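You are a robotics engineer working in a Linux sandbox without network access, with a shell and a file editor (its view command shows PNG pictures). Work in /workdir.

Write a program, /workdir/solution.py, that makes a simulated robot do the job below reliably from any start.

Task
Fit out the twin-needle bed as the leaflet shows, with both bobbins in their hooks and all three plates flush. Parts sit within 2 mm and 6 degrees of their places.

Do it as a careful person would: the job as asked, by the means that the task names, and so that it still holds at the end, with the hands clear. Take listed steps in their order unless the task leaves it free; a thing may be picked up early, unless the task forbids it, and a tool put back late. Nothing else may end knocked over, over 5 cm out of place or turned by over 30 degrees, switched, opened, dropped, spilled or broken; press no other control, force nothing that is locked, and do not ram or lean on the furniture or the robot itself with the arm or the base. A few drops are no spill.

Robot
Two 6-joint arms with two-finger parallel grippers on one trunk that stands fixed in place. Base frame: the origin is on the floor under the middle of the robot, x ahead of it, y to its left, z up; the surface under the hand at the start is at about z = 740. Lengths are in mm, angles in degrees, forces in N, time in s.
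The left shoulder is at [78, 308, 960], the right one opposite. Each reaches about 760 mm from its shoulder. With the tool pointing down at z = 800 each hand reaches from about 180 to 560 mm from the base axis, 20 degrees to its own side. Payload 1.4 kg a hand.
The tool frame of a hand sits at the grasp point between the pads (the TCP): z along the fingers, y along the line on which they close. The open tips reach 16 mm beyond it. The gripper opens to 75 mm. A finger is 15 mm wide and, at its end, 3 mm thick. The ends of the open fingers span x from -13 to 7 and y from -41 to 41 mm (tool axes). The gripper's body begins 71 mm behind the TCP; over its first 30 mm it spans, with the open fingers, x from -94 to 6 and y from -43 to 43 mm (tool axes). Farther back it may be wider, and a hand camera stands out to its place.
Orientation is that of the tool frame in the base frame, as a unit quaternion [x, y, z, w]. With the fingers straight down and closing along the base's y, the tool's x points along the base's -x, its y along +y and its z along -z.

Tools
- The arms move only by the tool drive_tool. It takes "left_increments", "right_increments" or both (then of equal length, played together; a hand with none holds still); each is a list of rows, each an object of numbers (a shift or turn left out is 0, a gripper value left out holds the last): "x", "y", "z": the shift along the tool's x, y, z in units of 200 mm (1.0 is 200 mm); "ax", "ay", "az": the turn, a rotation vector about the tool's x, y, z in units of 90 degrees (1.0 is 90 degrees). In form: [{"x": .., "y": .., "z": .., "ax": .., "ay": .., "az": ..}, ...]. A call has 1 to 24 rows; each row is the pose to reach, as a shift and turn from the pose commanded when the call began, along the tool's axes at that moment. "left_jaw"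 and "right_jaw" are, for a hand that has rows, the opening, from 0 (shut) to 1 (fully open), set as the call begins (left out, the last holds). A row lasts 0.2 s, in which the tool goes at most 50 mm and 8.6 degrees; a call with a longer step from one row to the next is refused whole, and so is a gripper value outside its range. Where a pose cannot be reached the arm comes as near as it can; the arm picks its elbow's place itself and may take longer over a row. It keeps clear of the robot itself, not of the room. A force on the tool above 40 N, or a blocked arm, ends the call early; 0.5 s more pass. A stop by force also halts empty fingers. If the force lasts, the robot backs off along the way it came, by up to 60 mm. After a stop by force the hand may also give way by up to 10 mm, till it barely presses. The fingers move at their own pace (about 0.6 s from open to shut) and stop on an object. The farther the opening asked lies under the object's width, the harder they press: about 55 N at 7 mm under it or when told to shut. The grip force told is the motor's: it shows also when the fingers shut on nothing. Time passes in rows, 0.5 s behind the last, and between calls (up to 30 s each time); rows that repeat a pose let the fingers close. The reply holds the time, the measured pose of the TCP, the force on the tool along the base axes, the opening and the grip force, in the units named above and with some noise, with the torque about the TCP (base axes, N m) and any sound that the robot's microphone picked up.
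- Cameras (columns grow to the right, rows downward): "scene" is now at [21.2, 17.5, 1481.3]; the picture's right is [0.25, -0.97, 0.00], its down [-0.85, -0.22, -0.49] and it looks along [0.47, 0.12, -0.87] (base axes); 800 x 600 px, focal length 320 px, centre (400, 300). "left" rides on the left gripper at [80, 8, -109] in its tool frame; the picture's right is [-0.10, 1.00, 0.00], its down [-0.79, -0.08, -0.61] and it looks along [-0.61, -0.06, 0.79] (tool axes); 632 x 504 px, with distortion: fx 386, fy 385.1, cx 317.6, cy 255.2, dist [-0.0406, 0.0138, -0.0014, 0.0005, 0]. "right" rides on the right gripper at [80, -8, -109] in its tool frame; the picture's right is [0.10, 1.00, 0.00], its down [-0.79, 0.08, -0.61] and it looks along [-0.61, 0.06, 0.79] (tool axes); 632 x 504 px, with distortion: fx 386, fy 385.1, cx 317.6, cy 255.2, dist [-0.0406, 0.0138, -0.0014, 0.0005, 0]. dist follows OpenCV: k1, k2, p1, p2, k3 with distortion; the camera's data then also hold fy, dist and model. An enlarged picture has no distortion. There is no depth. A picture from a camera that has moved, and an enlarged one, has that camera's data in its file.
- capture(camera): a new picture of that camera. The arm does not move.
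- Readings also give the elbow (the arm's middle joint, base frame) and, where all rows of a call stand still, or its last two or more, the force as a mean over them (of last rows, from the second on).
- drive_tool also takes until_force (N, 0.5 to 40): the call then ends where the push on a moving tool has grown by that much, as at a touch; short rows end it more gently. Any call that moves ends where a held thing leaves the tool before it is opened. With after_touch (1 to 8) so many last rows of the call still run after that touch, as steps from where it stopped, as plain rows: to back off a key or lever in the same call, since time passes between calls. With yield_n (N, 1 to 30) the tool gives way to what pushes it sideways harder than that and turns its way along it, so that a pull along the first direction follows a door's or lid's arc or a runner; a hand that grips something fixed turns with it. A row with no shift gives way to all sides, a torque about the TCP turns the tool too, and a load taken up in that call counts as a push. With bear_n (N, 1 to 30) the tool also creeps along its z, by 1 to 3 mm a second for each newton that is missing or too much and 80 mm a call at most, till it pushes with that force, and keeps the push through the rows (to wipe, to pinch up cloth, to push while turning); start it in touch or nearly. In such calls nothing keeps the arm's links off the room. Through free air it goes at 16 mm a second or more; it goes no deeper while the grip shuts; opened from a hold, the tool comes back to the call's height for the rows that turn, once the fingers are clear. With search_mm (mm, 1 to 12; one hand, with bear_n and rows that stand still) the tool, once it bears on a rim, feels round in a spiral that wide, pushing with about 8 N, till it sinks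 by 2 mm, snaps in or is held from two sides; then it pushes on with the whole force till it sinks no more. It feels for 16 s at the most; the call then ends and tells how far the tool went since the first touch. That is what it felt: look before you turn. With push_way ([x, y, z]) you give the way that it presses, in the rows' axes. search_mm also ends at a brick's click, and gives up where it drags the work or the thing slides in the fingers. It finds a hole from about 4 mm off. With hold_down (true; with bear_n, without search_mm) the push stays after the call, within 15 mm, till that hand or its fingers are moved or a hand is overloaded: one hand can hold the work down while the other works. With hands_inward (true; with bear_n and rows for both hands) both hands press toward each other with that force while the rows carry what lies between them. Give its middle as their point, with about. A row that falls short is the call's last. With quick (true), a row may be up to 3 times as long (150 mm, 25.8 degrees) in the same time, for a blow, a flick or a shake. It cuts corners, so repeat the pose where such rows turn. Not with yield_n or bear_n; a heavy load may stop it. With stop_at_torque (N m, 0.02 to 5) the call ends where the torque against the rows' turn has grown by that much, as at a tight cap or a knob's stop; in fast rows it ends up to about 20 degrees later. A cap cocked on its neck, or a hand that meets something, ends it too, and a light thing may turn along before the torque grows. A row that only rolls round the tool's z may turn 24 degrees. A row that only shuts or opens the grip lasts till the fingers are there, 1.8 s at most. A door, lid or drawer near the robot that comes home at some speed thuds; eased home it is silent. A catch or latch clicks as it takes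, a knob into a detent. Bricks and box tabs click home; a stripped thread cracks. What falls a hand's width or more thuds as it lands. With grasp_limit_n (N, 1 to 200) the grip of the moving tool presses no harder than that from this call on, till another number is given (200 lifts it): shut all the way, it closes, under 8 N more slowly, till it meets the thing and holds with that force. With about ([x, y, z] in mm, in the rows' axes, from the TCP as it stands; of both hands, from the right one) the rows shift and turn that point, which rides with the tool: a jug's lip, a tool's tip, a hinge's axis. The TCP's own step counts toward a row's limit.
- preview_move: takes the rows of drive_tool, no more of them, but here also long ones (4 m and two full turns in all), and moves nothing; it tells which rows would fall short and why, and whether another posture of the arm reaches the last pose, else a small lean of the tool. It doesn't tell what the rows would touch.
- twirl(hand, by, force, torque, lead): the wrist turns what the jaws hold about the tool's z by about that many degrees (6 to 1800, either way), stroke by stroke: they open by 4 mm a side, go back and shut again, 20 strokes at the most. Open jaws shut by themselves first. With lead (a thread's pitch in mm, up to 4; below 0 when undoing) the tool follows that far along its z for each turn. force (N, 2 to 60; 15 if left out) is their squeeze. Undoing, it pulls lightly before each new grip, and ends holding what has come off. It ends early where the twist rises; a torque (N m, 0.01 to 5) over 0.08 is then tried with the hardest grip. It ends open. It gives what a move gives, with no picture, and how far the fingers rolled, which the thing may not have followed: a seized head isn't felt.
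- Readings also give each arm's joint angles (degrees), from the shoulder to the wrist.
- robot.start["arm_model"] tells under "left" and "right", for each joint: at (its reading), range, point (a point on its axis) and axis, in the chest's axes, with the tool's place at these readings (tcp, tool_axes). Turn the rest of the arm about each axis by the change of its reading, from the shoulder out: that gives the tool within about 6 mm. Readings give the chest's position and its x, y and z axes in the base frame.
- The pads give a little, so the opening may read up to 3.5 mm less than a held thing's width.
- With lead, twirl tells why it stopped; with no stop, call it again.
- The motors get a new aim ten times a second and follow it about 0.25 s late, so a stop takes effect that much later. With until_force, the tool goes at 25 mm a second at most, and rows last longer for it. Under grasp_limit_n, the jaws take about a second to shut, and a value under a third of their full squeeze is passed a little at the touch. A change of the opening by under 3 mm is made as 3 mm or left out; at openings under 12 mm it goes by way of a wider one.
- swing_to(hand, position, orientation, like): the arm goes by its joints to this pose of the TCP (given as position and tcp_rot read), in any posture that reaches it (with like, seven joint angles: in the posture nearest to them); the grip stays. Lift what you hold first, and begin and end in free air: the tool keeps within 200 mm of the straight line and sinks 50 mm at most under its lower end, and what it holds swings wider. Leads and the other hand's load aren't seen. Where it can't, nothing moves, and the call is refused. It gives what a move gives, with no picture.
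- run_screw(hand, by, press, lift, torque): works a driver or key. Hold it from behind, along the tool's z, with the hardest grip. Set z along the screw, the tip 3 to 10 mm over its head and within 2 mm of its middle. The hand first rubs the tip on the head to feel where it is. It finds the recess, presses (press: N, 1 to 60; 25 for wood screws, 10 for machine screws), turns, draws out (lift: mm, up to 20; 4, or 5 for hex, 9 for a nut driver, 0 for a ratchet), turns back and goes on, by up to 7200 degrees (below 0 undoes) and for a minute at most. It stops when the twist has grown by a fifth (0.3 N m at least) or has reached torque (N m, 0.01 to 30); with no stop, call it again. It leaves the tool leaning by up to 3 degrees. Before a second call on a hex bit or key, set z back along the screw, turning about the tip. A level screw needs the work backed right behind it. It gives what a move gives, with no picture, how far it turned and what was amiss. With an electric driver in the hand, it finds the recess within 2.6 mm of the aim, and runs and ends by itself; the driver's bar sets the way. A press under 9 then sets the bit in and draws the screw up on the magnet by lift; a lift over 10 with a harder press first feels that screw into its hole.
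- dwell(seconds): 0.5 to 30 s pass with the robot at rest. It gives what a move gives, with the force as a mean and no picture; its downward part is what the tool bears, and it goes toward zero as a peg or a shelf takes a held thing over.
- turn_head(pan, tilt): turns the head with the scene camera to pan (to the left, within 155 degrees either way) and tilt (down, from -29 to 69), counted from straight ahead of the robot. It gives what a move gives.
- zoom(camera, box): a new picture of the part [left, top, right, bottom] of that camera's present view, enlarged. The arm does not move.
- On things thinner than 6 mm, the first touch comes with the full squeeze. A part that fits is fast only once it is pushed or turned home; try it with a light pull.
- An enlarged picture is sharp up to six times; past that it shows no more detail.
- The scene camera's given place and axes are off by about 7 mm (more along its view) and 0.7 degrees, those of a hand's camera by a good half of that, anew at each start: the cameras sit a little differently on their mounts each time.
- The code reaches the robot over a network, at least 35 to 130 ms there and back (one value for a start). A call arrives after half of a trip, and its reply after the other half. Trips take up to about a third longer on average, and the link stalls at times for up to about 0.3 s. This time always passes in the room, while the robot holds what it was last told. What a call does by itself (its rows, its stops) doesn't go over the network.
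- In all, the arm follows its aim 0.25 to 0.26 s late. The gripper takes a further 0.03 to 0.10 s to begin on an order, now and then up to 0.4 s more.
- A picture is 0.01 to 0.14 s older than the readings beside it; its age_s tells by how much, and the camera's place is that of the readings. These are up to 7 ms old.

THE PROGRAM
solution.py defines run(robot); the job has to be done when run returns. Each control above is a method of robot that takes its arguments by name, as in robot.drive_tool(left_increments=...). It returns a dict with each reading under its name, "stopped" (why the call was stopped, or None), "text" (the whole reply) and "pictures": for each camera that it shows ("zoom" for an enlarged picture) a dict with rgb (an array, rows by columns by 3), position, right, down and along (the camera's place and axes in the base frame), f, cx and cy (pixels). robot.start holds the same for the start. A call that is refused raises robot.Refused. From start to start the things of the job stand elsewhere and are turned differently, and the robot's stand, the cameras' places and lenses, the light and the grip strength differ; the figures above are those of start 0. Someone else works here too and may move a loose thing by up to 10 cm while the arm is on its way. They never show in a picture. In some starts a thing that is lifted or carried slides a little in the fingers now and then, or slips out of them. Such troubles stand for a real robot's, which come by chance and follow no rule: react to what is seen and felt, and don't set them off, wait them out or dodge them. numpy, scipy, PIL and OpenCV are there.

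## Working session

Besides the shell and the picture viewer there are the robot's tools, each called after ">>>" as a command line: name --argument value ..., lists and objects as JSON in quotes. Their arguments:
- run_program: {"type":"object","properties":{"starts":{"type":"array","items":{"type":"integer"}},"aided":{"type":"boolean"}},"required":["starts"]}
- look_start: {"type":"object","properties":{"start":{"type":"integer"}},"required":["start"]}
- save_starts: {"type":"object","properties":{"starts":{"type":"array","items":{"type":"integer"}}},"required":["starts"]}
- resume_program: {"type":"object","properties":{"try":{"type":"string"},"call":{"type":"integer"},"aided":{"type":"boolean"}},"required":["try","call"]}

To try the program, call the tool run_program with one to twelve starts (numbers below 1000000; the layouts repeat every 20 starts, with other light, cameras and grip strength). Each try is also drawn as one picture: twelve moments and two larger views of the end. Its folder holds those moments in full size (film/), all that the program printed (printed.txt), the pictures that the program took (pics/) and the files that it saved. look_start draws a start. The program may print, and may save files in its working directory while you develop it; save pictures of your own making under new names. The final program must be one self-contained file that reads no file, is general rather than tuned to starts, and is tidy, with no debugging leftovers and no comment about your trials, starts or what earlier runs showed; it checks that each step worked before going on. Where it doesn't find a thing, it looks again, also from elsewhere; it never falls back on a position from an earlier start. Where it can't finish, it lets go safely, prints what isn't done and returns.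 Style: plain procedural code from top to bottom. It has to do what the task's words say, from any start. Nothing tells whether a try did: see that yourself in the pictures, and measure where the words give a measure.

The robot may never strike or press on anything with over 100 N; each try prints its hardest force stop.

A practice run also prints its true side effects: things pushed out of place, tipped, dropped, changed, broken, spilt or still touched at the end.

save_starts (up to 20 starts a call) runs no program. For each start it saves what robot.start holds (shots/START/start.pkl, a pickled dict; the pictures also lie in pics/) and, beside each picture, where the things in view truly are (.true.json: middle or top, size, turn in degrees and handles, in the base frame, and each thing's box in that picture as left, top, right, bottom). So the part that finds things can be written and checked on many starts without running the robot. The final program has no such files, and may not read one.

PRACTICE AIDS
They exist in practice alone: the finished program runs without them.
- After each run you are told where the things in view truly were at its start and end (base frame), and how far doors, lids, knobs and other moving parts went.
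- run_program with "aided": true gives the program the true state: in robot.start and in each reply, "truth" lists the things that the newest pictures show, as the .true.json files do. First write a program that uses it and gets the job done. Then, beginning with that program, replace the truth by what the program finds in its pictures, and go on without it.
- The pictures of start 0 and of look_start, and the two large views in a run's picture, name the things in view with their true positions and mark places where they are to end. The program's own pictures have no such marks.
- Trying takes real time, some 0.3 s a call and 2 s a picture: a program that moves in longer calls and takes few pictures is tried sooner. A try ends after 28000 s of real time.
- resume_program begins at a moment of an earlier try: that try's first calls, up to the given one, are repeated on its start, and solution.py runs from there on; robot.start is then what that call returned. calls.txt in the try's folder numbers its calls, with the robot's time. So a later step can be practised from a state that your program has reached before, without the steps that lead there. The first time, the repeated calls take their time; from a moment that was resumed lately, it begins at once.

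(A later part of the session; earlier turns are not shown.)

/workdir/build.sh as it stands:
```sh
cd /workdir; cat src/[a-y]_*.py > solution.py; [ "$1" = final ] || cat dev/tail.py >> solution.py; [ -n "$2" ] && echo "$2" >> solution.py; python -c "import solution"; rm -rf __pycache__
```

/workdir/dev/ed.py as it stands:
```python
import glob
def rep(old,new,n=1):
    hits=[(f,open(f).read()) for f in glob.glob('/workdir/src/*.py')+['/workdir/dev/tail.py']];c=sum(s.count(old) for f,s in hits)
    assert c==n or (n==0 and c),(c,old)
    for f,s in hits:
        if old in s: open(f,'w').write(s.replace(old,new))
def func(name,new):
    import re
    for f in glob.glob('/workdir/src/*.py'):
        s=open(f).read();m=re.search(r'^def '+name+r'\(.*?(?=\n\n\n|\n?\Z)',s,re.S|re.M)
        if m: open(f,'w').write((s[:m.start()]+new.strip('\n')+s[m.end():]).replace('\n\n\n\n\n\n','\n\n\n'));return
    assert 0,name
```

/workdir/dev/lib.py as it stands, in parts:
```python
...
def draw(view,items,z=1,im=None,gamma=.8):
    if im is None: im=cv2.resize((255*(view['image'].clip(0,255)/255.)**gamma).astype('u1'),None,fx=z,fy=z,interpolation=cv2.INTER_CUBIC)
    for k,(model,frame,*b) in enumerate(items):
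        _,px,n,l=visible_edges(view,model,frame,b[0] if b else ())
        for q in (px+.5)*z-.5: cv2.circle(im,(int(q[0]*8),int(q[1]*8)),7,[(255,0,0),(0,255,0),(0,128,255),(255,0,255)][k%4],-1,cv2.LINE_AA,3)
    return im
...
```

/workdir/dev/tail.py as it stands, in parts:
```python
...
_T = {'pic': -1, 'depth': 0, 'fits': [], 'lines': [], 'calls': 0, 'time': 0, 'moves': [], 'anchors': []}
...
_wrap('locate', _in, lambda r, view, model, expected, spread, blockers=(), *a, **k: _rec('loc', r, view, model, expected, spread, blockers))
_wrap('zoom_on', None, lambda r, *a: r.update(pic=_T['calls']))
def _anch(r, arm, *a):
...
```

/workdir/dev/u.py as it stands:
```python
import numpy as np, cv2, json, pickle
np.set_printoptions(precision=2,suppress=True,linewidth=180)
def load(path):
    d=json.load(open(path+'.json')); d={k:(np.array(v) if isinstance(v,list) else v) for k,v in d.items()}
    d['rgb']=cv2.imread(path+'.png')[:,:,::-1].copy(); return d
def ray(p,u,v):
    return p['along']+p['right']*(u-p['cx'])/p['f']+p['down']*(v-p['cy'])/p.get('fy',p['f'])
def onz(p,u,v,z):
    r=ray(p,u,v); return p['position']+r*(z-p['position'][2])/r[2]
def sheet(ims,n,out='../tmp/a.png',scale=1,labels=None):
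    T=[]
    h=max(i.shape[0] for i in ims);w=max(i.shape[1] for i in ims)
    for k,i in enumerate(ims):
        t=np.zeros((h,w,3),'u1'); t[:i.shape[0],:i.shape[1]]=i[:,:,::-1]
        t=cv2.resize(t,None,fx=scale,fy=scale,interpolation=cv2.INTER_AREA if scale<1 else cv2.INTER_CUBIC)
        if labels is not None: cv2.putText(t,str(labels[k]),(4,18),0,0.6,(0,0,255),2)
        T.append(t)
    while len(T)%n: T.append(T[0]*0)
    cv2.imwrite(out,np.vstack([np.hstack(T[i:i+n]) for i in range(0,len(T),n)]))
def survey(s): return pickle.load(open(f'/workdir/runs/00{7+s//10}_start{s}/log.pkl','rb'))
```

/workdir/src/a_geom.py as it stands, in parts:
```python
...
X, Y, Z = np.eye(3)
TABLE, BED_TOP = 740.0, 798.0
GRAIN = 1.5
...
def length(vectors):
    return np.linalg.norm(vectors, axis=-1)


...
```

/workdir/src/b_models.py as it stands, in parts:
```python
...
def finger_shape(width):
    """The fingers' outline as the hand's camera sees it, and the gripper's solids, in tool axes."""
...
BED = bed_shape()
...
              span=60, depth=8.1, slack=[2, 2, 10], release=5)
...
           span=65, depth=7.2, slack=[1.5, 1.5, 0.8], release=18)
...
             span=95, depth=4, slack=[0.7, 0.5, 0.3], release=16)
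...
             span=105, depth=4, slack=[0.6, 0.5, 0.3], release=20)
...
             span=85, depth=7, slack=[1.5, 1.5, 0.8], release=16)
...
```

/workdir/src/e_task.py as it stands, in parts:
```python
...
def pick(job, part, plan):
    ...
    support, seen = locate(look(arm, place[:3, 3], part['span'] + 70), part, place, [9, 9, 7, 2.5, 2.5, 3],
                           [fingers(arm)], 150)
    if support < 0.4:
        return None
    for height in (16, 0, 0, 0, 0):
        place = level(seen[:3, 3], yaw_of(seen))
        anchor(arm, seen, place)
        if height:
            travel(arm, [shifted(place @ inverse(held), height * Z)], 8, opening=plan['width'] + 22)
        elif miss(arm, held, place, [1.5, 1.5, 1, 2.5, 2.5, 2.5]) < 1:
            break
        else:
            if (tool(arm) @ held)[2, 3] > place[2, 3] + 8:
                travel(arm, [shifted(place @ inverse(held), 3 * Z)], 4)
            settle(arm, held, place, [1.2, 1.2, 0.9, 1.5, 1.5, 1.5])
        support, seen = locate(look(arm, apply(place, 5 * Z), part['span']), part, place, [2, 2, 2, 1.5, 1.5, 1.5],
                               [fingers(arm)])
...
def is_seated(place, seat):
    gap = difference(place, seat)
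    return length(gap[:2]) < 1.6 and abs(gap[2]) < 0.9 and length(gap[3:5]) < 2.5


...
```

```bash
cd /workdir; d=$(ls -d runs/*_start18 | tail -1); wc -l $d/trace.txt; grep -v "pulse\|anchor" $d/trace.txt | head -90 | cut -c1-150; ls $d/pics | head -12; head -12 $d/calls.txt
```

```text
248 runs/010_start18/trace.txt
   2     3       travel left [310. 430. 960.] off [ 0.4   0.5   4.5   0.43 -0.87 -0.03] w 75.0
   4     8       travel right [ 310. -430.  960.] off [-0.9  -0.7  -2.4   0.1   0.55 -0.3 ] w 75.0
   6     9       #0 loc fingers pic 6 sup 0.81 [-2.54 -1.63  2.11  0.17 -0.25 -0.01]
   7     9       #1 loc fingers pic 7 sup 0.90 [ 1.53 -3.17 -0.74  0.2   0.23 -0.15]
  14     9  survey True [541.58 152.23 798.  ]
  14     9 INSTALL bobbin
  14     9  found bobbin [([476.0, -100.0, 744.0], 12, 0), ([419.0, -76.0, 745.0], 12, 0)]
  14     9   PICK bobbin left cost 19 lean 18 w 26 [419.2  -76.49 745.21] -48 [541.78 204.23 779.2 ] -15
  16    20       travel left [416.74 -73.75 807.09] off [ 0.66  1.05 -0.49  0.   -0.08  0.81] w 75.0
  17    20       #2 loc bobbin pic 17 sup 0.62 [ 2.62 -1.37 14.17 -5.98 -1.23 -0.03]
  18    22       travel left [419.35 -75.12 797.26] off [-1.13  0.56 -1.3   0.16 -0.12 -0.33] w 48.0
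  19    22       #3 loc bobbin pic 19 sup 0.65 [ 1.17 -0.03  1.08 -0.24  0.02  0.  ]
  19    22     miss 13.6 [  5.98  -4.26 -13.62  -0.4    0.13   0.33]
  20    24       travel left [420.52 -75.15 785.34] off [ 0.68 -0.36  1.84 -0.08 -0.28 -0.16] w 48.0
  23    27       #4 loc bobbin pic 23 sup 0.61 [-0.51 -0.53  0.11  0.1  -0.03 -0.  ]
  23    27     miss 0.8 [ 0.31 -1.23 -0.01 -0.32 -0.03  0.08]
  24    29     jaws 0 24.3
  25    29       #5 loc bobbin pic 25 sup 0.65 [ 0.29 -0.52  0.35 -0.19  0.32  0.  ]
  26    31       travel left [419.72 -74.77 796.57] off [-0.5   0.8  -2.    0.25  0.28  0.05] w 24.3
  26    31   picked [ 0.57 -0.13  0.35 -0.36  0.08 -0.  ]
  27    36       travel left [537.64 205.35 851.52] off [-0.33 -0.13 -0.25  0.07 -0.18  0.22] w 24.3
  28    36       #6 loc bobbin pic 28 sup 0.85 [ 0.08  0.02 -0.01  0.09 -0.31 -0.  ]
  29    36       #7 loc bed pic 29 sup 0.82 [ 9.73  3.1   2.42  0.64 -0.07  0.2 ]
  29    36       #8 loc bed pic 29 sup 0.82 [ 0. -0. -0.  0. -0. -0.]
  29    36     watch [-9.7  -2.81 47.6  -0.49 -0.42  0.02]
  30    40       travel left [537.68 205.37 816.85] off [-0.25 -1.23 -0.24 -0.14  0.13 -0.28] w 24.3
  31    40       #9 loc bobbin pic 31 sup 0.89 [ 0.29 -0.11 -0.22 -0.05 -0.18  0.  ]
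  32    40       #10 fit bed pic 32 sup 0.80 [0.3  0.83 0.33 0.07 0.08 0.11]
  32    40     watch [-0.23 -2.24 15.25 -0.26 -0.12 -0.38]
  32    40     miss 6.0 [ 2.69  1.84 -4.35  0.26  0.12  0.38]
  38    48       #11 loc bobbin pic 38 sup 0.87 [ 0.05 -0.01 -0.04 -0.01 -0.03 -0.  ]
  39    48       #12 fit bed pic 39 sup 0.79 [-0.26 -1.15 -0.03 -0.05 -0.07 -0.14]
  39    48     watch [ 1.07  0.98 10.78  0.97 -0.33 -3.81]
  39    48     miss 2.5 [-0.12 -1.14  0.12 -0.97  0.33  3.81]
  41    49       #13 loc bobbin pic 41 sup 0.85 [-0.02  0.01  0.02  0.02  0.01  0.  ]
  42    49       #14 fit bed pic 42 sup 0.80 [ 0.09 -0.21 -0.08  0.08  0.09  0.06]
  42    49     watch [ 0.87  0.02 10.79  0.7  -0.29 -3.9 ]
  42    49     miss 0.4 [ 0.08 -0.17  0.11 -0.7   0.29  3.9 ]
  43    52     sink 11.8 -> [ -0.2    0.4  -11.2   -0.01   0.6    0.01]
  44    52       #15 loc bobbin pic 44 sup 0.70 [ 0.1  -0.04  0.01 -0.21 -0.56 -0.01]
  45    52       #16 fit bed pic 45 sup 0.79 [-0.01  0.58 -0.03 -0.02  0.05  0.08]
  45    52     watch [ 0.64 -0.2  -0.4   0.5  -0.31 -3.98]
  45    52   inserted True
  46    54     jaws 31 31.4
  47    57       travel left [537.47 203.83 822.73] off [ 0.    0.   -1.4  -0.07  0.24 -0.02] w 31.4
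  48    57       #17 fit bed pic 48 sup 0.79 [ 0.32  0.28  0.05 -0.03 -0.22 -0.  ]
  49    57       #18 loc bobbin pic 49 sup 0.84 [ 0.72 -0.25 -1.22 -0.07 -0.04 -0.  ]
  49    57   inspect [ 0.72 -0.25 -1.22 -0.07 -0.04 -0.  ]
  49    57   PICK bobbin left cost 15 lean 14 w 26 [542.5  203.98 777.98] 0 [541.78 204.23 779.2 ] 0
  50    60       travel left [539.2  204.02 839.7 ] off [-1.57 -2.19 -3.56 -0.47  0.48 -0.81] w 75.0
  51    60       #19 loc bobbin pic 51 sup 0.50 [ 3.86  1.21 -4.62  0.16 -3.53  0.03]
  52    63       travel left [543.08 205.2  811.08] off [-5.92 -0.57  5.48 -0.07  1.23 -0.03] w 47.0
  53    63       #20 loc bobbin pic 53 sup 0.62 [-1.72 -1.44  3.91 -0.16  3.4   0.01]
  53    63     miss 17.2 [ 11.66  -1.8  -17.2   -0.09   2.17   0.03]
  54    66       travel left [541.36 203.76 801.99] off [ 0.08  0.57  9.46  0.32 -0.21  0.04] w 47.0
  63    76       #21 loc bobbin pic 63 sup 0.66 [-1.01  0.83 -0.45 -0.05  0.28 -0.  ]
  63    76     miss 12.5 [  3.54  -0.29 -12.52  -0.38   0.49   0.07]
  64    79       travel left [540.35 204.59 801.54] off [ 0.83  0.21  9.79  0.37 -0.37  0.05] w 46.9
  73    90       #22 loc bobbin pic 73 sup 0.69 [ 0.04 -0.5  -0.1   0.03 -0.   -0.  ]
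  73    90     miss 12.5 [  3.51  -0.35 -12.52  -0.47   0.38   0.06]
  74    92       travel left [540.4  204.09 801.44] off [ 0.99  0.63  9.59  0.44 -0.38  0.17] w 46.9
  83   103       #23 loc bobbin pic 83 sup 0.68 [ 0.21  0.84 -0.07  0.03  0.1  -0.  ]
  83   103     miss 12.5 [  3.43  -0.34 -12.45  -0.52  -0.1   -0.2 ]
  84   105       travel left [540.6  204.94 801.38] off [ 1.32 -0.19  9.76  0.41 -0.12  0.18] w 46.9
  93   116       #24 loc bobbin pic 93 sup 0.68 [-0.28 -0.39 -0.32 -0.   -0.12  0.  ]
  94   118     jaws 0 0.0
  94   118   picked None
  95   120     jaws 46 45.9
  96   123       travel left [541.52 204.04 833.63] off [ 0.1  -1.   -1.6   0.02  0.47 -0.1 ] w 45.9
  97   127       travel left [310. 430. 960.] off [ 1.52 -0.16  5.13  0.54 -0.94 -0.23] w 45.9
 104   127  survey True [541.58 152.23 798.  ]
 104   127  found bobbin [([476.0, -100.0, 744.0], 12, 0), ([533.0, 201.0, 790.0], 12, 0)]
 104   127   PICK bobbin left cost 15 lean 14 w 26 [532.96 201.15 789.95] -3 [541.78 204.23 779.2 ] 0
 105   135       travel left [529.69 201.33 851.67] off [ 3.33 -0.48  3.37 -0.31 -1.12  0.  ] w 74.9
 106   135       #25 loc bobbin pic 106 sup 0.47 [ 3.28  2.67 -4.95  0.32  4.23  0.  ]
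 107   137       travel left [532.97 204.   822.71] off [ 0.89 -0.67  1.51  0.06 -0.15 -0.27] w 46.8
 108   137       #26 loc bobbin pic 108 sup 0.36 [ 2.18  1.87 -4.76 -0.47 -2.    0.  ]
 108   137     miss 22.3 [  7.79   1.51 -22.28  -0.53  -1.85   0.27]
 109   140       travel left [535.15 205.87 804.96] off [-2.45 -1.9   6.47  0.13  0.25 -0.25] w 46.8
 118   151       #27 loc bobbin pic 118 sup 0.63 [ 3.06 -0.24 -3.4   0.13 -2.29 -0.  ]
 118   151     miss 12.5 [  9.54   1.   -12.54   0.31  -3.13   0.39]
 119   153       travel left [538.21 205.63 801.56] off [-4.14 -2.09 10.29 -0.57  0.81  0.22] w 46.8
 128   164       #28 loc bobbin pic 128 sup 0.69 [ 0.32  0.29 -0.59 -0.02 -0.06  0.  ]
 128   164     miss 12.4 [  9.5    0.85 -12.43  -0.79  -1.08   0.43]
 129   166       travel left [538.53 205.92 800.97] off [-4.52 -1.98  9.88  0.65  0.97 -0.21] w 46.8
 138   177       #29 loc bobbin pic 138 sup 0.69 [ 0.2  -0.23 -0.01  0.12 -0.15 -0.  ]
 138   177     miss 12.5 [  9.49   0.85 -12.52  -0.56  -2.04   0.19]
 139   179       travel left [538.73 205.69 800.96] off [-4.34 -1.79 10.32  0.18  0.9  -0.26] w 46.8
 148   191       #30 loc bobbin pic 148 sup 0.66 [-0.08  0.32  0.34 -0.03  0.06  0.  ]
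 149   193     jaws 0 0.0
000_left.json
000_left.png
000_right.json
000_right.png
000_scene.json
000_scene.png
007_zoom.json
007_zoom.png
008_zoom.json
008_zoom.png
009_scene.json
009_scene.png
1 0.8 s swing_to
2 3.1 s drive_tool
3 4.2 s swing_to
4 7.8 s drive_tool
5 9.0 s turn_head
6 9.1 s zoom
7 9.2 s zoom
8 9.3 s capture
9 9.4 s zoom
10 9.5 s zoom
11 9.7 s zoom
12 9.8 s zoom
```

```bash
cd /workdir/dev; python - <<'E'
from ed import *
rep("740.0, 798.0","740.0, 801.0")
rep("-18.8])","-19.5])",2)
rep("opening=plan['width'] + 22)","opening=plan['width'] + (part['release'] if place[2, 3] > TABLE + 35 else 22))")
rep("return length(gap[:2]) < 1.6 and abs(gap[2]) < 0.9 and length(gap[3:5]) < 2.5","return length(gap[:2]) < 3 and gap[2] < 1.2 and length(gap[3:5]) < 2.5")
rep("r.update(pic=_T['calls'])","r.update(pic=_T['calls'] + 1)")
E
cat >> lib.py <<'E'
MODELS={m.get('name','bed'):m for m in(BED,BOBBIN,DOG,PLATE,COVER,GUIDE)};MODELS['fingers']=finger_shape(75)
def rundir(s): return sorted(glob.glob(f'/workdir/runs/*{s}' if '_' in str(s) else f'/workdir/runs/*_start{s}'))[-1]
def trace(s):
    d=rundir(s);T=pickle.load(open(d+'/trace.pkl','rb'))
    for k,f in enumerate(T['fits']): f['path']=d+'/pics/%03d_zoom.png'%f['pic'];f['id']=(d[14:],k)
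    return T
def getview(f): return dict(f['view'],image=cv2.GaussianBlur(cv2.imread(f['path'])[:,:,::-1].astype('f4'),(0,0),.6))
E
cat > show.py <<'E'
from lib import *
import sys
F=trace(sys.argv[1])['fits'];ids=[int(a) for a in sys.argv[2:]]
sheet([draw(getview(F[i]),[(MODELS[F[i]['model']],F[i]['seen'],F[i]['blockers'])]) for i in ids],min(3,len(ids)),labels=ids,scale=.85 if len(ids)>3 else 1)
E
sh ../build.sh
```

```text
(no output)
```

>>> run_program --starts '[18,4]'

```text
start 18: the program ran to its end; ended at 301 s after 218 calls; force stops 0; side effects: none; picture: runs/011_start18/film.png
truly, at the start (base frame, mm): topstitch bobbin middle [423.0, -68.0, 762.0], turned -113.0 degrees; hook cover middle [423.0, 412.0, 765.0], turned 4.0 degrees; topstitch bobbin middle [479.0, -91.0, 762.0], turned -113.0 degrees; hook cover middle [523.0, 419.0, 765.0], turned 4.0 degrees; twin feed dog middle [368.0, -45.0, 762.0], turned -23.0 degrees; brass throat plate middle [333.0, 406.0, 759.0], turned 4.0 degrees; edge guide middle [308.0, -19.0, 758.0], turned -113.0 degrees; bobbin board middle [391.0, -54.0, 750.0], turned -113.0 degrees; plate board middle [433.0, 413.0, 748.0], turned -86.0 degrees
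truly, at the end (base frame, mm): 
truly, parts that move: blue kit box lid flap turns from 90 (shut) to 0 (open) degrees: 0 at the start, 0 to 0 on the way, 0 at the end
Not fitted: bobbin, feed dog, throat plate, hook cover, hook cover, edge guide

start 4: the program ran to its end; ended at 163 s after 120 calls; force stops 0; side effects: none; picture: runs/011_start4/film.png
truly, at the start (base frame, mm): topstitch bobbin middle [542.0, -147.0, 762.0], turned -112.0 degrees; hook cover middle [363.0, 270.0, 765.0], turned 22.0 degrees; topstitch bobbin middle [597.0, -169.0, 762.0], turned -112.0 degrees; hook cover middle [456.0, 307.0, 765.0], turned 22.0 degrees; twin feed dog middle [486.0, -124.0, 762.0], turned -22.0 degrees; brass throat plate middle [279.0, 237.0, 759.0], turned 22.0 degrees; edge guide middle [426.0, -100.0, 758.0], turned -112.0 degrees; plate board middle [372.0, 274.0, 748.0], turned -68.0 degrees; bobbin board middle [509.0, -134.0, 750.0], turned -112.0 degrees
truly, at the end (base frame, mm): topstitch bobbin middle [338.0, -4.0, 745.0], turned -82.0 degrees; hook cover middle [363.0, 270.0, 765.0], turned 22.0 degrees; topstitch bobbin middle [579.0, -168.0, 760.0], turned -107.0 degrees; hook cover middle [456.0, 307.0, 765.0], turned 22.0 degrees; twin feed dog middle [480.0, -125.0, 762.0], turned -22.0 degrees; brass throat plate middle [279.0, 237.0, 759.0], turned 22.0 degrees; edge guide middle [420.0, -100.0, 758.0], turned -112.0 degrees; plate board middle [372.0, 274.0, 748.0], turned -68.0 degrees; tension disc middle [550.0, -515.0, 759.0], turned -90.0 degrees; tension disc middle [610.0, -515.0, 759.0], turned -90.0 degrees; disc board middle [610.0, -575.0, 750.0], turned -90.0 degrees; bobbin board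 middle [503.0, -135.0, 750.0], turned -112.0 degrees; felt washer middle [670.0, -515.0, 759.0], turned -90.0 degrees
truly, parts that move: blue kit box lid flap turns from 90 (shut) to 0 (open) degrees: 0 at the start, 0 to 0 on the way, 0 at the end
Not fitted: bobbin, bobbin, feed dog, throat plate, hook cover, hook cover, edge guide
```

```bash
cd /workdir; cat > tr.sh <<'E'
d=$(ls -d /workdir/runs/*_start$1 | tail -1); grep -E "${2:-INSTALL|PICK|picked None|inserted|inspect|sink|wiggle|!!|survey|wall|Error}" $d/trace.txt | sed 's/  */ /g' | cut -c1-170
E
sh tr.sh 18; sh tr.sh 4
```

```text
 14 9 survey True [539.33 151.57 801. ]
 14 9 INSTALL bobbin
 14 9 PICK bobbin left cost 19 lean 18 w 26 [418.5 -77.52 745.52] -39 [539.54 203.57 781.5 ] -15
 27 32 picked None
 37 43 survey True [539.33 151.57 801. ]
 37 43 PICK bobbin left cost 15 lean 14 w 26 [418.56 -77.51 745.43] -30 [539.54 203.57 781.5 ] 0
 64 86 sink 11.6 -> [ -0.2 0.2 -10.5 0. 0.7 0.02]
 66 86 inserted True
 70 91 inspect [ 0.91 0.11 -0.78 0.03 -0.09 0. ]
 70 91 INSTALL bobbin
 70 91 PICK bobbin left cost 15 lean 14 w 26 [418.56 -77.51 745.43] -30 [539.13 99.57 781.5 ] -15
 72 97 picked None
 82 107 survey True [539.33 151.57 801. ]
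 82 107 PICK bobbin left cost 27 lean 26 w 26 [ 474.76 -101.28 745.67] -33 [539.13 99.57 781.5 ] -15
 102 142 !! STOPPED drive_tool stopped in row 5 (left hand): the held thing left the tool; the commanded pose is now the measured one
 103 143 inserted False
 107 148 inspect None
 115 152 survey True [539.33 151.57 801. ]
 115 152 PICK bobbin left cost 15 lean 14 w 26 [548. 134.31 756.2 ] -3 [539.13 99.57 781.5 ] -15
 160 218 picked None
 170 227 survey True [539.33 151.57 801. ]
 170 227 PICK bobbin left cost 15 lean 14 w 26 [548.06 134.33 756.11] -3 [539.13 99.57 781.5 ] -15
 215 292 picked None
 218 301 wall 245 cpu 22
 14 10 survey True [541.02 114.04 801. ]
 14 10 INSTALL bobbin
 14 10 PICK bobbin right cost 21 lean 14 w 26 [ 545.15 -145.33 745.27] 15 [360. 20. 740.] 45
 32 44 !! STOPPED drive_tool stopped in row 20 (right hand): the held thing left the tool; the commanded pose is now the measured one
 41 50 survey True [541.02 114.04 801. ]
 41 50 PICK bobbin right cost 22 lean 14 w 26 [ 600.61 -166.78 747.29] 12 [390. 30. 740.] 45
 55 76 picked None
 65 86 survey True [541.02 114.04 801. ]
 65 86 PICK bobbin right cost 23 lean 14 w 26 [ 595.79 -169.14 746.13] 12 [390. 30. 740.] 45
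 110 152 picked None
 120 162 survey True [541.02 114.04 801. ]
 120 162 wall 144 cpu 15
```

```bash
cd /workdir && cat build.sh tr.sh && wc -l src/*.py dev/tail.py && cat src/a_geom.py src/b_models.py
```

```text
cd /workdir; cat src/[a-y]_*.py > solution.py; [ "$1" = final ] || cat dev/tail.py >> solution.py; [ -n "$2" ] && echo "$2" >> solution.py; python -c "import solution"; rm -rf __pycache__
d=$(ls -d /workdir/runs/*_start$1 | tail -1); grep -E "${2:-INSTALL|PICK|picked None|inserted|inspect|sink|wiggle|!!|survey|wall|Error}" $d/trace.txt | sed 's/  */ /g' | cut -c1-170
  130 src/a_geom.py
  106 src/b_models.py
  151 src/c_vision.py
  211 src/d_arm.py
  351 src/e_task.py
   60 dev/tail.py
 1009 total
"""Fits out the twin-needle bed: two bobbins, feed dog, throat plate, two covers, edge guide.

The head camera finds the bed and the parts.  The arms' readings are too coarse for the fits, so
each grasp and each seating is steered by the hand's own camera, in whose pictures edge models of
the fingers, the part and the bed are fitted.  Lengths are in mm and angles in degrees; a pose is
a 4 x 4 matrix.
"""
import cv2
import numpy as np
from scipy.ndimage import gaussian_filter1d
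from scipy.spatial.transform import Rotation

X, Y, Z = np.eye(3)
TABLE, BED_TOP = 740.0, 801.0
GRAIN = 1.5


# ---------------------------------------------------------------- poses

def turn(rotvec):
    return cv2.Rodrigues(np.radians(np.asarray(rotvec, float)))[0]


def turn_of(matrix):
    return Rotation.from_matrix(matrix[:3, :3]).as_rotvec(degrees=True)


def pose(rotation, position):
    result = np.eye(4)
    result[:3, :3], result[:3, 3] = rotation, position
    return result


def level(position, yaw=0.0):
    return pose(turn(yaw * Z), position)


def inverse(frame):
    return pose(frame[:3, :3].T, -frame[:3, :3].T @ frame[:3, 3])


def apply(frame, points):
    return np.asarray(points, float) @ frame[:3, :3].T + frame[:3, 3]


def shifted(frame, by):
    return pose(frame[:3, :3], frame[:3, 3] + by)


def yaw_of(frame):
    return np.degrees(np.arctan2(frame[1, 0], frame[0, 0]))


def tilt_of(frame):
    return np.degrees(np.arccos(np.clip(frame[2, 2], -1, 1)))


def wrap(angle, period=360.0):
    return (angle + period / 2) % period - period / 2


def length(vectors):
    return np.linalg.norm(vectors, axis=-1)


def unit(vectors):
    return vectors / (length(vectors)[..., None] + 1e-12)


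# ---------------------------------------------------------------- shapes
# An edge is a table of samples: point, normal of face one, normal of face two, rounding, look.
# The look tells how face one compares with what lies beyond the edge.  A solid is a table of
# planes (normal, offset) that bound a convex body.

ANY, LIGHTER, DARKER, SEAM = 0, 1, -1, 2


def straight(start, end, one, two, look=ANY, rounding=0.0, count=None):
    start, end = np.array(start, float), np.array(end, float)
    count = count or max(2, int(1.6 * length(end - start) ** 0.7))
    points = start + np.outer((np.arange(count) + 1) / (count + 1), end - start)
    return np.hstack([points - rounding * (one + two), np.tile([*one, *two, rounding, look], (count, 1))])


def circle(centre, radius, one=Z, look=ANY, hole=False, count=24):
    angles = np.arange(count) * 2 * np.pi / count
    out = np.stack([np.cos(angles), np.sin(angles), 0 * angles], 1)
    return np.hstack([centre + radius * out, np.tile(one, (count, 1)), -out if hole else out,
                      np.tile([0, look], (count, 1))])


def box_edges(low, high, rounding, look=ANY, underside=True, count=None):
    corners, edges = np.array([low, high], float), []
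    for along, first, second in ((0, 2, 1), (1, 2, 0), (2, 0, 1)):
        for i in (0, 1) if underside or along == 2 else (1,):
            for j in (0, 1):
                ends = corners.copy()
                ends[:, first], ends[:, second] = corners[i, first], corners[j, second]
                one, two = (2 * i - 1) * np.eye(3)[first], (2 * j - 1) * np.eye(3)[second]
                edges.append(straight(*ends, one, two, look, rounding, count))
    return np.vstack(edges)


def box(corner, opposite):
    low, high = np.minimum(corner, opposite), np.maximum(corner, opposite)
    return np.vstack([np.column_stack([np.eye(3), high]), np.column_stack([-np.eye(3), -low])])


def cylinder(x, y, radius, bottom, top):
    out = circle(0, 1, count=20)[:, :3]
    return np.vstack([np.column_stack([out, 0.99 * radius + out @ [x, y, 0]]), [*Z, top], [*-Z, -bottom]])


def screened(points, eye, solids, margin):
    """Which points have one of the solids, grown by the margin, between them and the eye."""
    result = np.zeros(len(points), bool)
    for planes in solids:
        slope = (eye - points) @ planes[:, :3].T + 1e-9
        cross = (planes[:, 3] + margin - points @ planes[:, :3].T) / slope
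        result |= np.where(slope < 0, cross, 0).max(1).clip(0) < np.where(slope > 0, cross, 1).min(1)
    return result


def outline(edges, eye):
    """Where the rounded edges appear from the eye, and which of them face it."""
    one, two = edges[:, 3:6], edges[:, 6:9]
    sight = unit(eye - edges[:, :3])
    a, b = (one * sight).sum(1, keepdims=True), (two * sight).sum(1, keepdims=True)
    bulge = unit(np.where((a > 0) & (b > 0), one + two, abs(b) * one + abs(a) * two))
    return edges[:, :3] + edges[:, 9:10] * bulge, np.maximum(a, b)[:, 0] > 0.03


def block(low, high, rounding):
    """The solid core of a box with rounded edges."""
    return box(np.add(low, rounding / 2), np.subtract(high, rounding / 2))


def shape(edges, solids):
    return {'edges': np.vstack(edges), 'solids': solids}


def bed_shape():
    """Origin in the middle of the opening, level with the top; x away from the robot."""
    edges = [straight([-80, -125, 0], [-80, 125, 0], Z, -X, LIGHTER), straight([70, -125, 0], [70, 125, 0], Z, X),
             straight([-70, -125, 0], [-70, 125, 0], Z, X, SEAM)]
    solids = [box([-29, -5.7, -30], [29, 5.7, -11])]
    for s in (1, -1):
        edges += [straight([-80, s * 125, 0], [70, s * 125, 0], Z, s * Y),
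                  straight([-35, s * 79.4, 0], [35, s * 79.4, 0], Z, -s * Y, LIGHTER),
                  straight([-29, s * 74.2, -4.1], [29, s * 74.2, -4.1], Z, -s * Y, LIGHTER),
                  straight([-29, s * 5.7, -11], [29, s * 5.7, -11], Z, s * Y, count=14),
                  circle([0, s * 52, -15.8], 16.7, count=20)]
        solids += [box([s * 35.6, -125, -56], [s * 69, 125, 0]), box([-36, s * 79.4, -56], [36, s * 125, 0]),
                   box([s * 29.1, -80, -56], [s * 40, 80, -4.1]), box([-36, s * 74.2, -56], [36, s * 90, -4.1]),
                   cylinder(0, s * 52, 16.7, -30, -19)]
        for t in (1, -1):
            for near, far in ((0, 17), (23, 77)):
                edges += [straight([s * 35.6, t * near, 0], [s * 35.6, t * far, 0], Z, -s * X, LIGHTER),
                          straight([s * 29.1, t * near, -4.1], [s * 29.1, t * far, -4.1], Z, -s * X, LIGHTER)]
            edges += [straight([s * 35.4, t * 80, 0], [s * 35.4, t * 125, 0], Z, X, SEAM),
                      straight([s * 29, t * 17.4, 0], [s * 35, t * 17.4, 0], Z, -t * Y, LIGHTER),
                      straight([s * 29, t * 22.4, 0], [s * 35, t * 22.4, 0], Z, t * Y, LIGHTER),
                      straight([s * 29, t * 17.4, 0], [s * 29, t * 22.4, 0], Z, -s * X, LIGHTER)]
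            solids += [box([s * 29, t * 17.4, -5], [s * 40, t * 22.4, 0])]
    return shape(edges, solids)


def bobbin_shape():
    """Like every part, it has its origin in its underside and x along its length."""
    edges = [circle([0, 0, 11], 13, count=64), circle([0, 0, 11], 3.1, hole=True, count=16),
             circle([0, 0, 0], 13, -Z, count=48)]
    return shape(edges, [cylinder(0, 0, 12.4, 0, 11), cylinder(0, 0, 13, 10, 11)])


def dog_shape():
    body = [-20, -7, 0], [20, 7, 9.1], 0.6
    holes = [circle([s * 13, 0, 9.1], 2.5, hole=True, count=16) for s in (1, -1)]
    return shape([box_edges(*body)] + holes, [block(*body)])


def plate_shape():
    edges, solids = [box_edges([-35, -17, 0], [35, 17, 4], 0.3)], []
    for s in (1, -1):
        for height, face in ((4, Z), (0, -Z)):
            edges += [straight([-23, s * 8.8, height], [23, s * 8.8, height], face, -s * Y),
                      straight([s * 23, -8.8, height], [s * 23, 8.8, height], face, -s * X)]
        solids += [box([-34.8, s * 8.9, 0.1], [34.8, s * 16.8, 3.9]), box([s * 23.1, -16.8, 0.1], [s * 34.8, 16.8, 3.9])]
    return shape(edges, solids)


def cover_shape():
    sheet, handle = ([-35, -28, 0], [35, 28, 4], 0.3), ([-13.5, -5.5, 4], [13.5, 5.5, 16], 2)
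    return shape([box_edges(*sheet), box_edges(*handle, count=6)], [block(*sheet), block(*handle)])


def guide_shape():
    body, fence = ([-26, -11, 0], [22.3, 11, 9], 0.5), ([22.3, -18, 0], [26.7, 18, 18], 0.5)
    holes = [circle([s * 14, 0, 9], 3, hole=True, count=16) for s in (1, -1)]
    return shape([box_edges(*body), box_edges(*fence)] + holes, [block(*body), block(*fence)])


def finger_shape(width):
    """The fingers' outline as the hand's camera sees it, and the gripper's solids, in tool axes."""
    lines = [([7, 3.1, 14], [7, 7, -8], Y, 16), ([7, 8.75, -14], [7, 17.1, -34], Y, 16),
             ([7, 1.1, 16], [7, 2.3, 16], Z, 3), ([-10.3, 0, 10], [-25.9, 0, -12], -Y, 10),
             ([-30.6, 0, -20], [-41.4, 0, -35], -Y, 10)]
    edges, solids = [], [box([-94, -70, -200], [8, 70, -56])]
    for s in (1, -1):
        for start, end, outward, count in lines:
            start, end = (np.array([start, end]) + width / 2 * Y) * [1, s, 1]
            two = unit(np.cross(end - start, [0.6, 0, -0.8]))
            one = unit(np.cross(two, end - start))
            edges.append(straight(start, end, one, two * np.sign(two @ (outward * [1, s, 1])), DARKER, count=count))
        for taper, thickness in ((0.18, 5.6), (0.42, 2.9)):
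            solids.append(np.array([[1, 0, 0, 7], [0, 0, 1, 16], [-0.82, 0, 0.58, 14.2], [0, -s, 0, -width / 2],
                                    [0, s, taper, width / 2 + thickness]]))
    return shape(edges, solids)


# A grip is (heading in the part, width, height of the fingertips over the part's underside).
# The period is the turn after which a part looks the same; the spots are where its colour is read.
BED = bed_shape()
BOBBIN = dict(bobbin_shape(), name='bobbin', period=15, grips=[(0, 26, 4.5)],
              span=60, depth=8.1, slack=[2, 2, 10], release=5)
DOG = dict(dog_shape(), name='feed dog', period=180, grips=[(0, 14, 2)], spare_grips=[(90, 40, 2.5)],
           span=65, depth=7.2, slack=[1.5, 1.5, 0.8], release=18)
PLATE = dict(plate_shape(), name='throat plate', period=180, grips=[(0, 34, -3)],
             span=95, depth=4, slack=[0.7, 0.5, 0.3], release=16)
COVER = dict(cover_shape(), name='hook cover', period=180, grips=[(0, 11, 6.5)], spare_grips=[(90, 27, 6.5)],
             span=105, depth=4, slack=[0.6, 0.5, 0.3], release=20)
GUIDE = dict(guide_shape(), name='edge guide', period=360, grips=[(0, 22, 2), (180, 22, 2), (90, 53, 2.5), (-90, 53, 2.5)],
             span=85, depth=7, slack=[1.5, 1.5, 0.8], release=16)

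STEPS = [(BOBBIN, level([0, 52, -19.5])), (BOBBIN, level([0, -52, -19.5])), (DOG, level([0, 0, -11])),
         (PLATE, level([0, 0, -4])), (COVER, level([0, -50.9, -4])), (COVER, level([0, 50.9, -4])),
         (GUIDE, level([-59, -50, 0], 90))]
```

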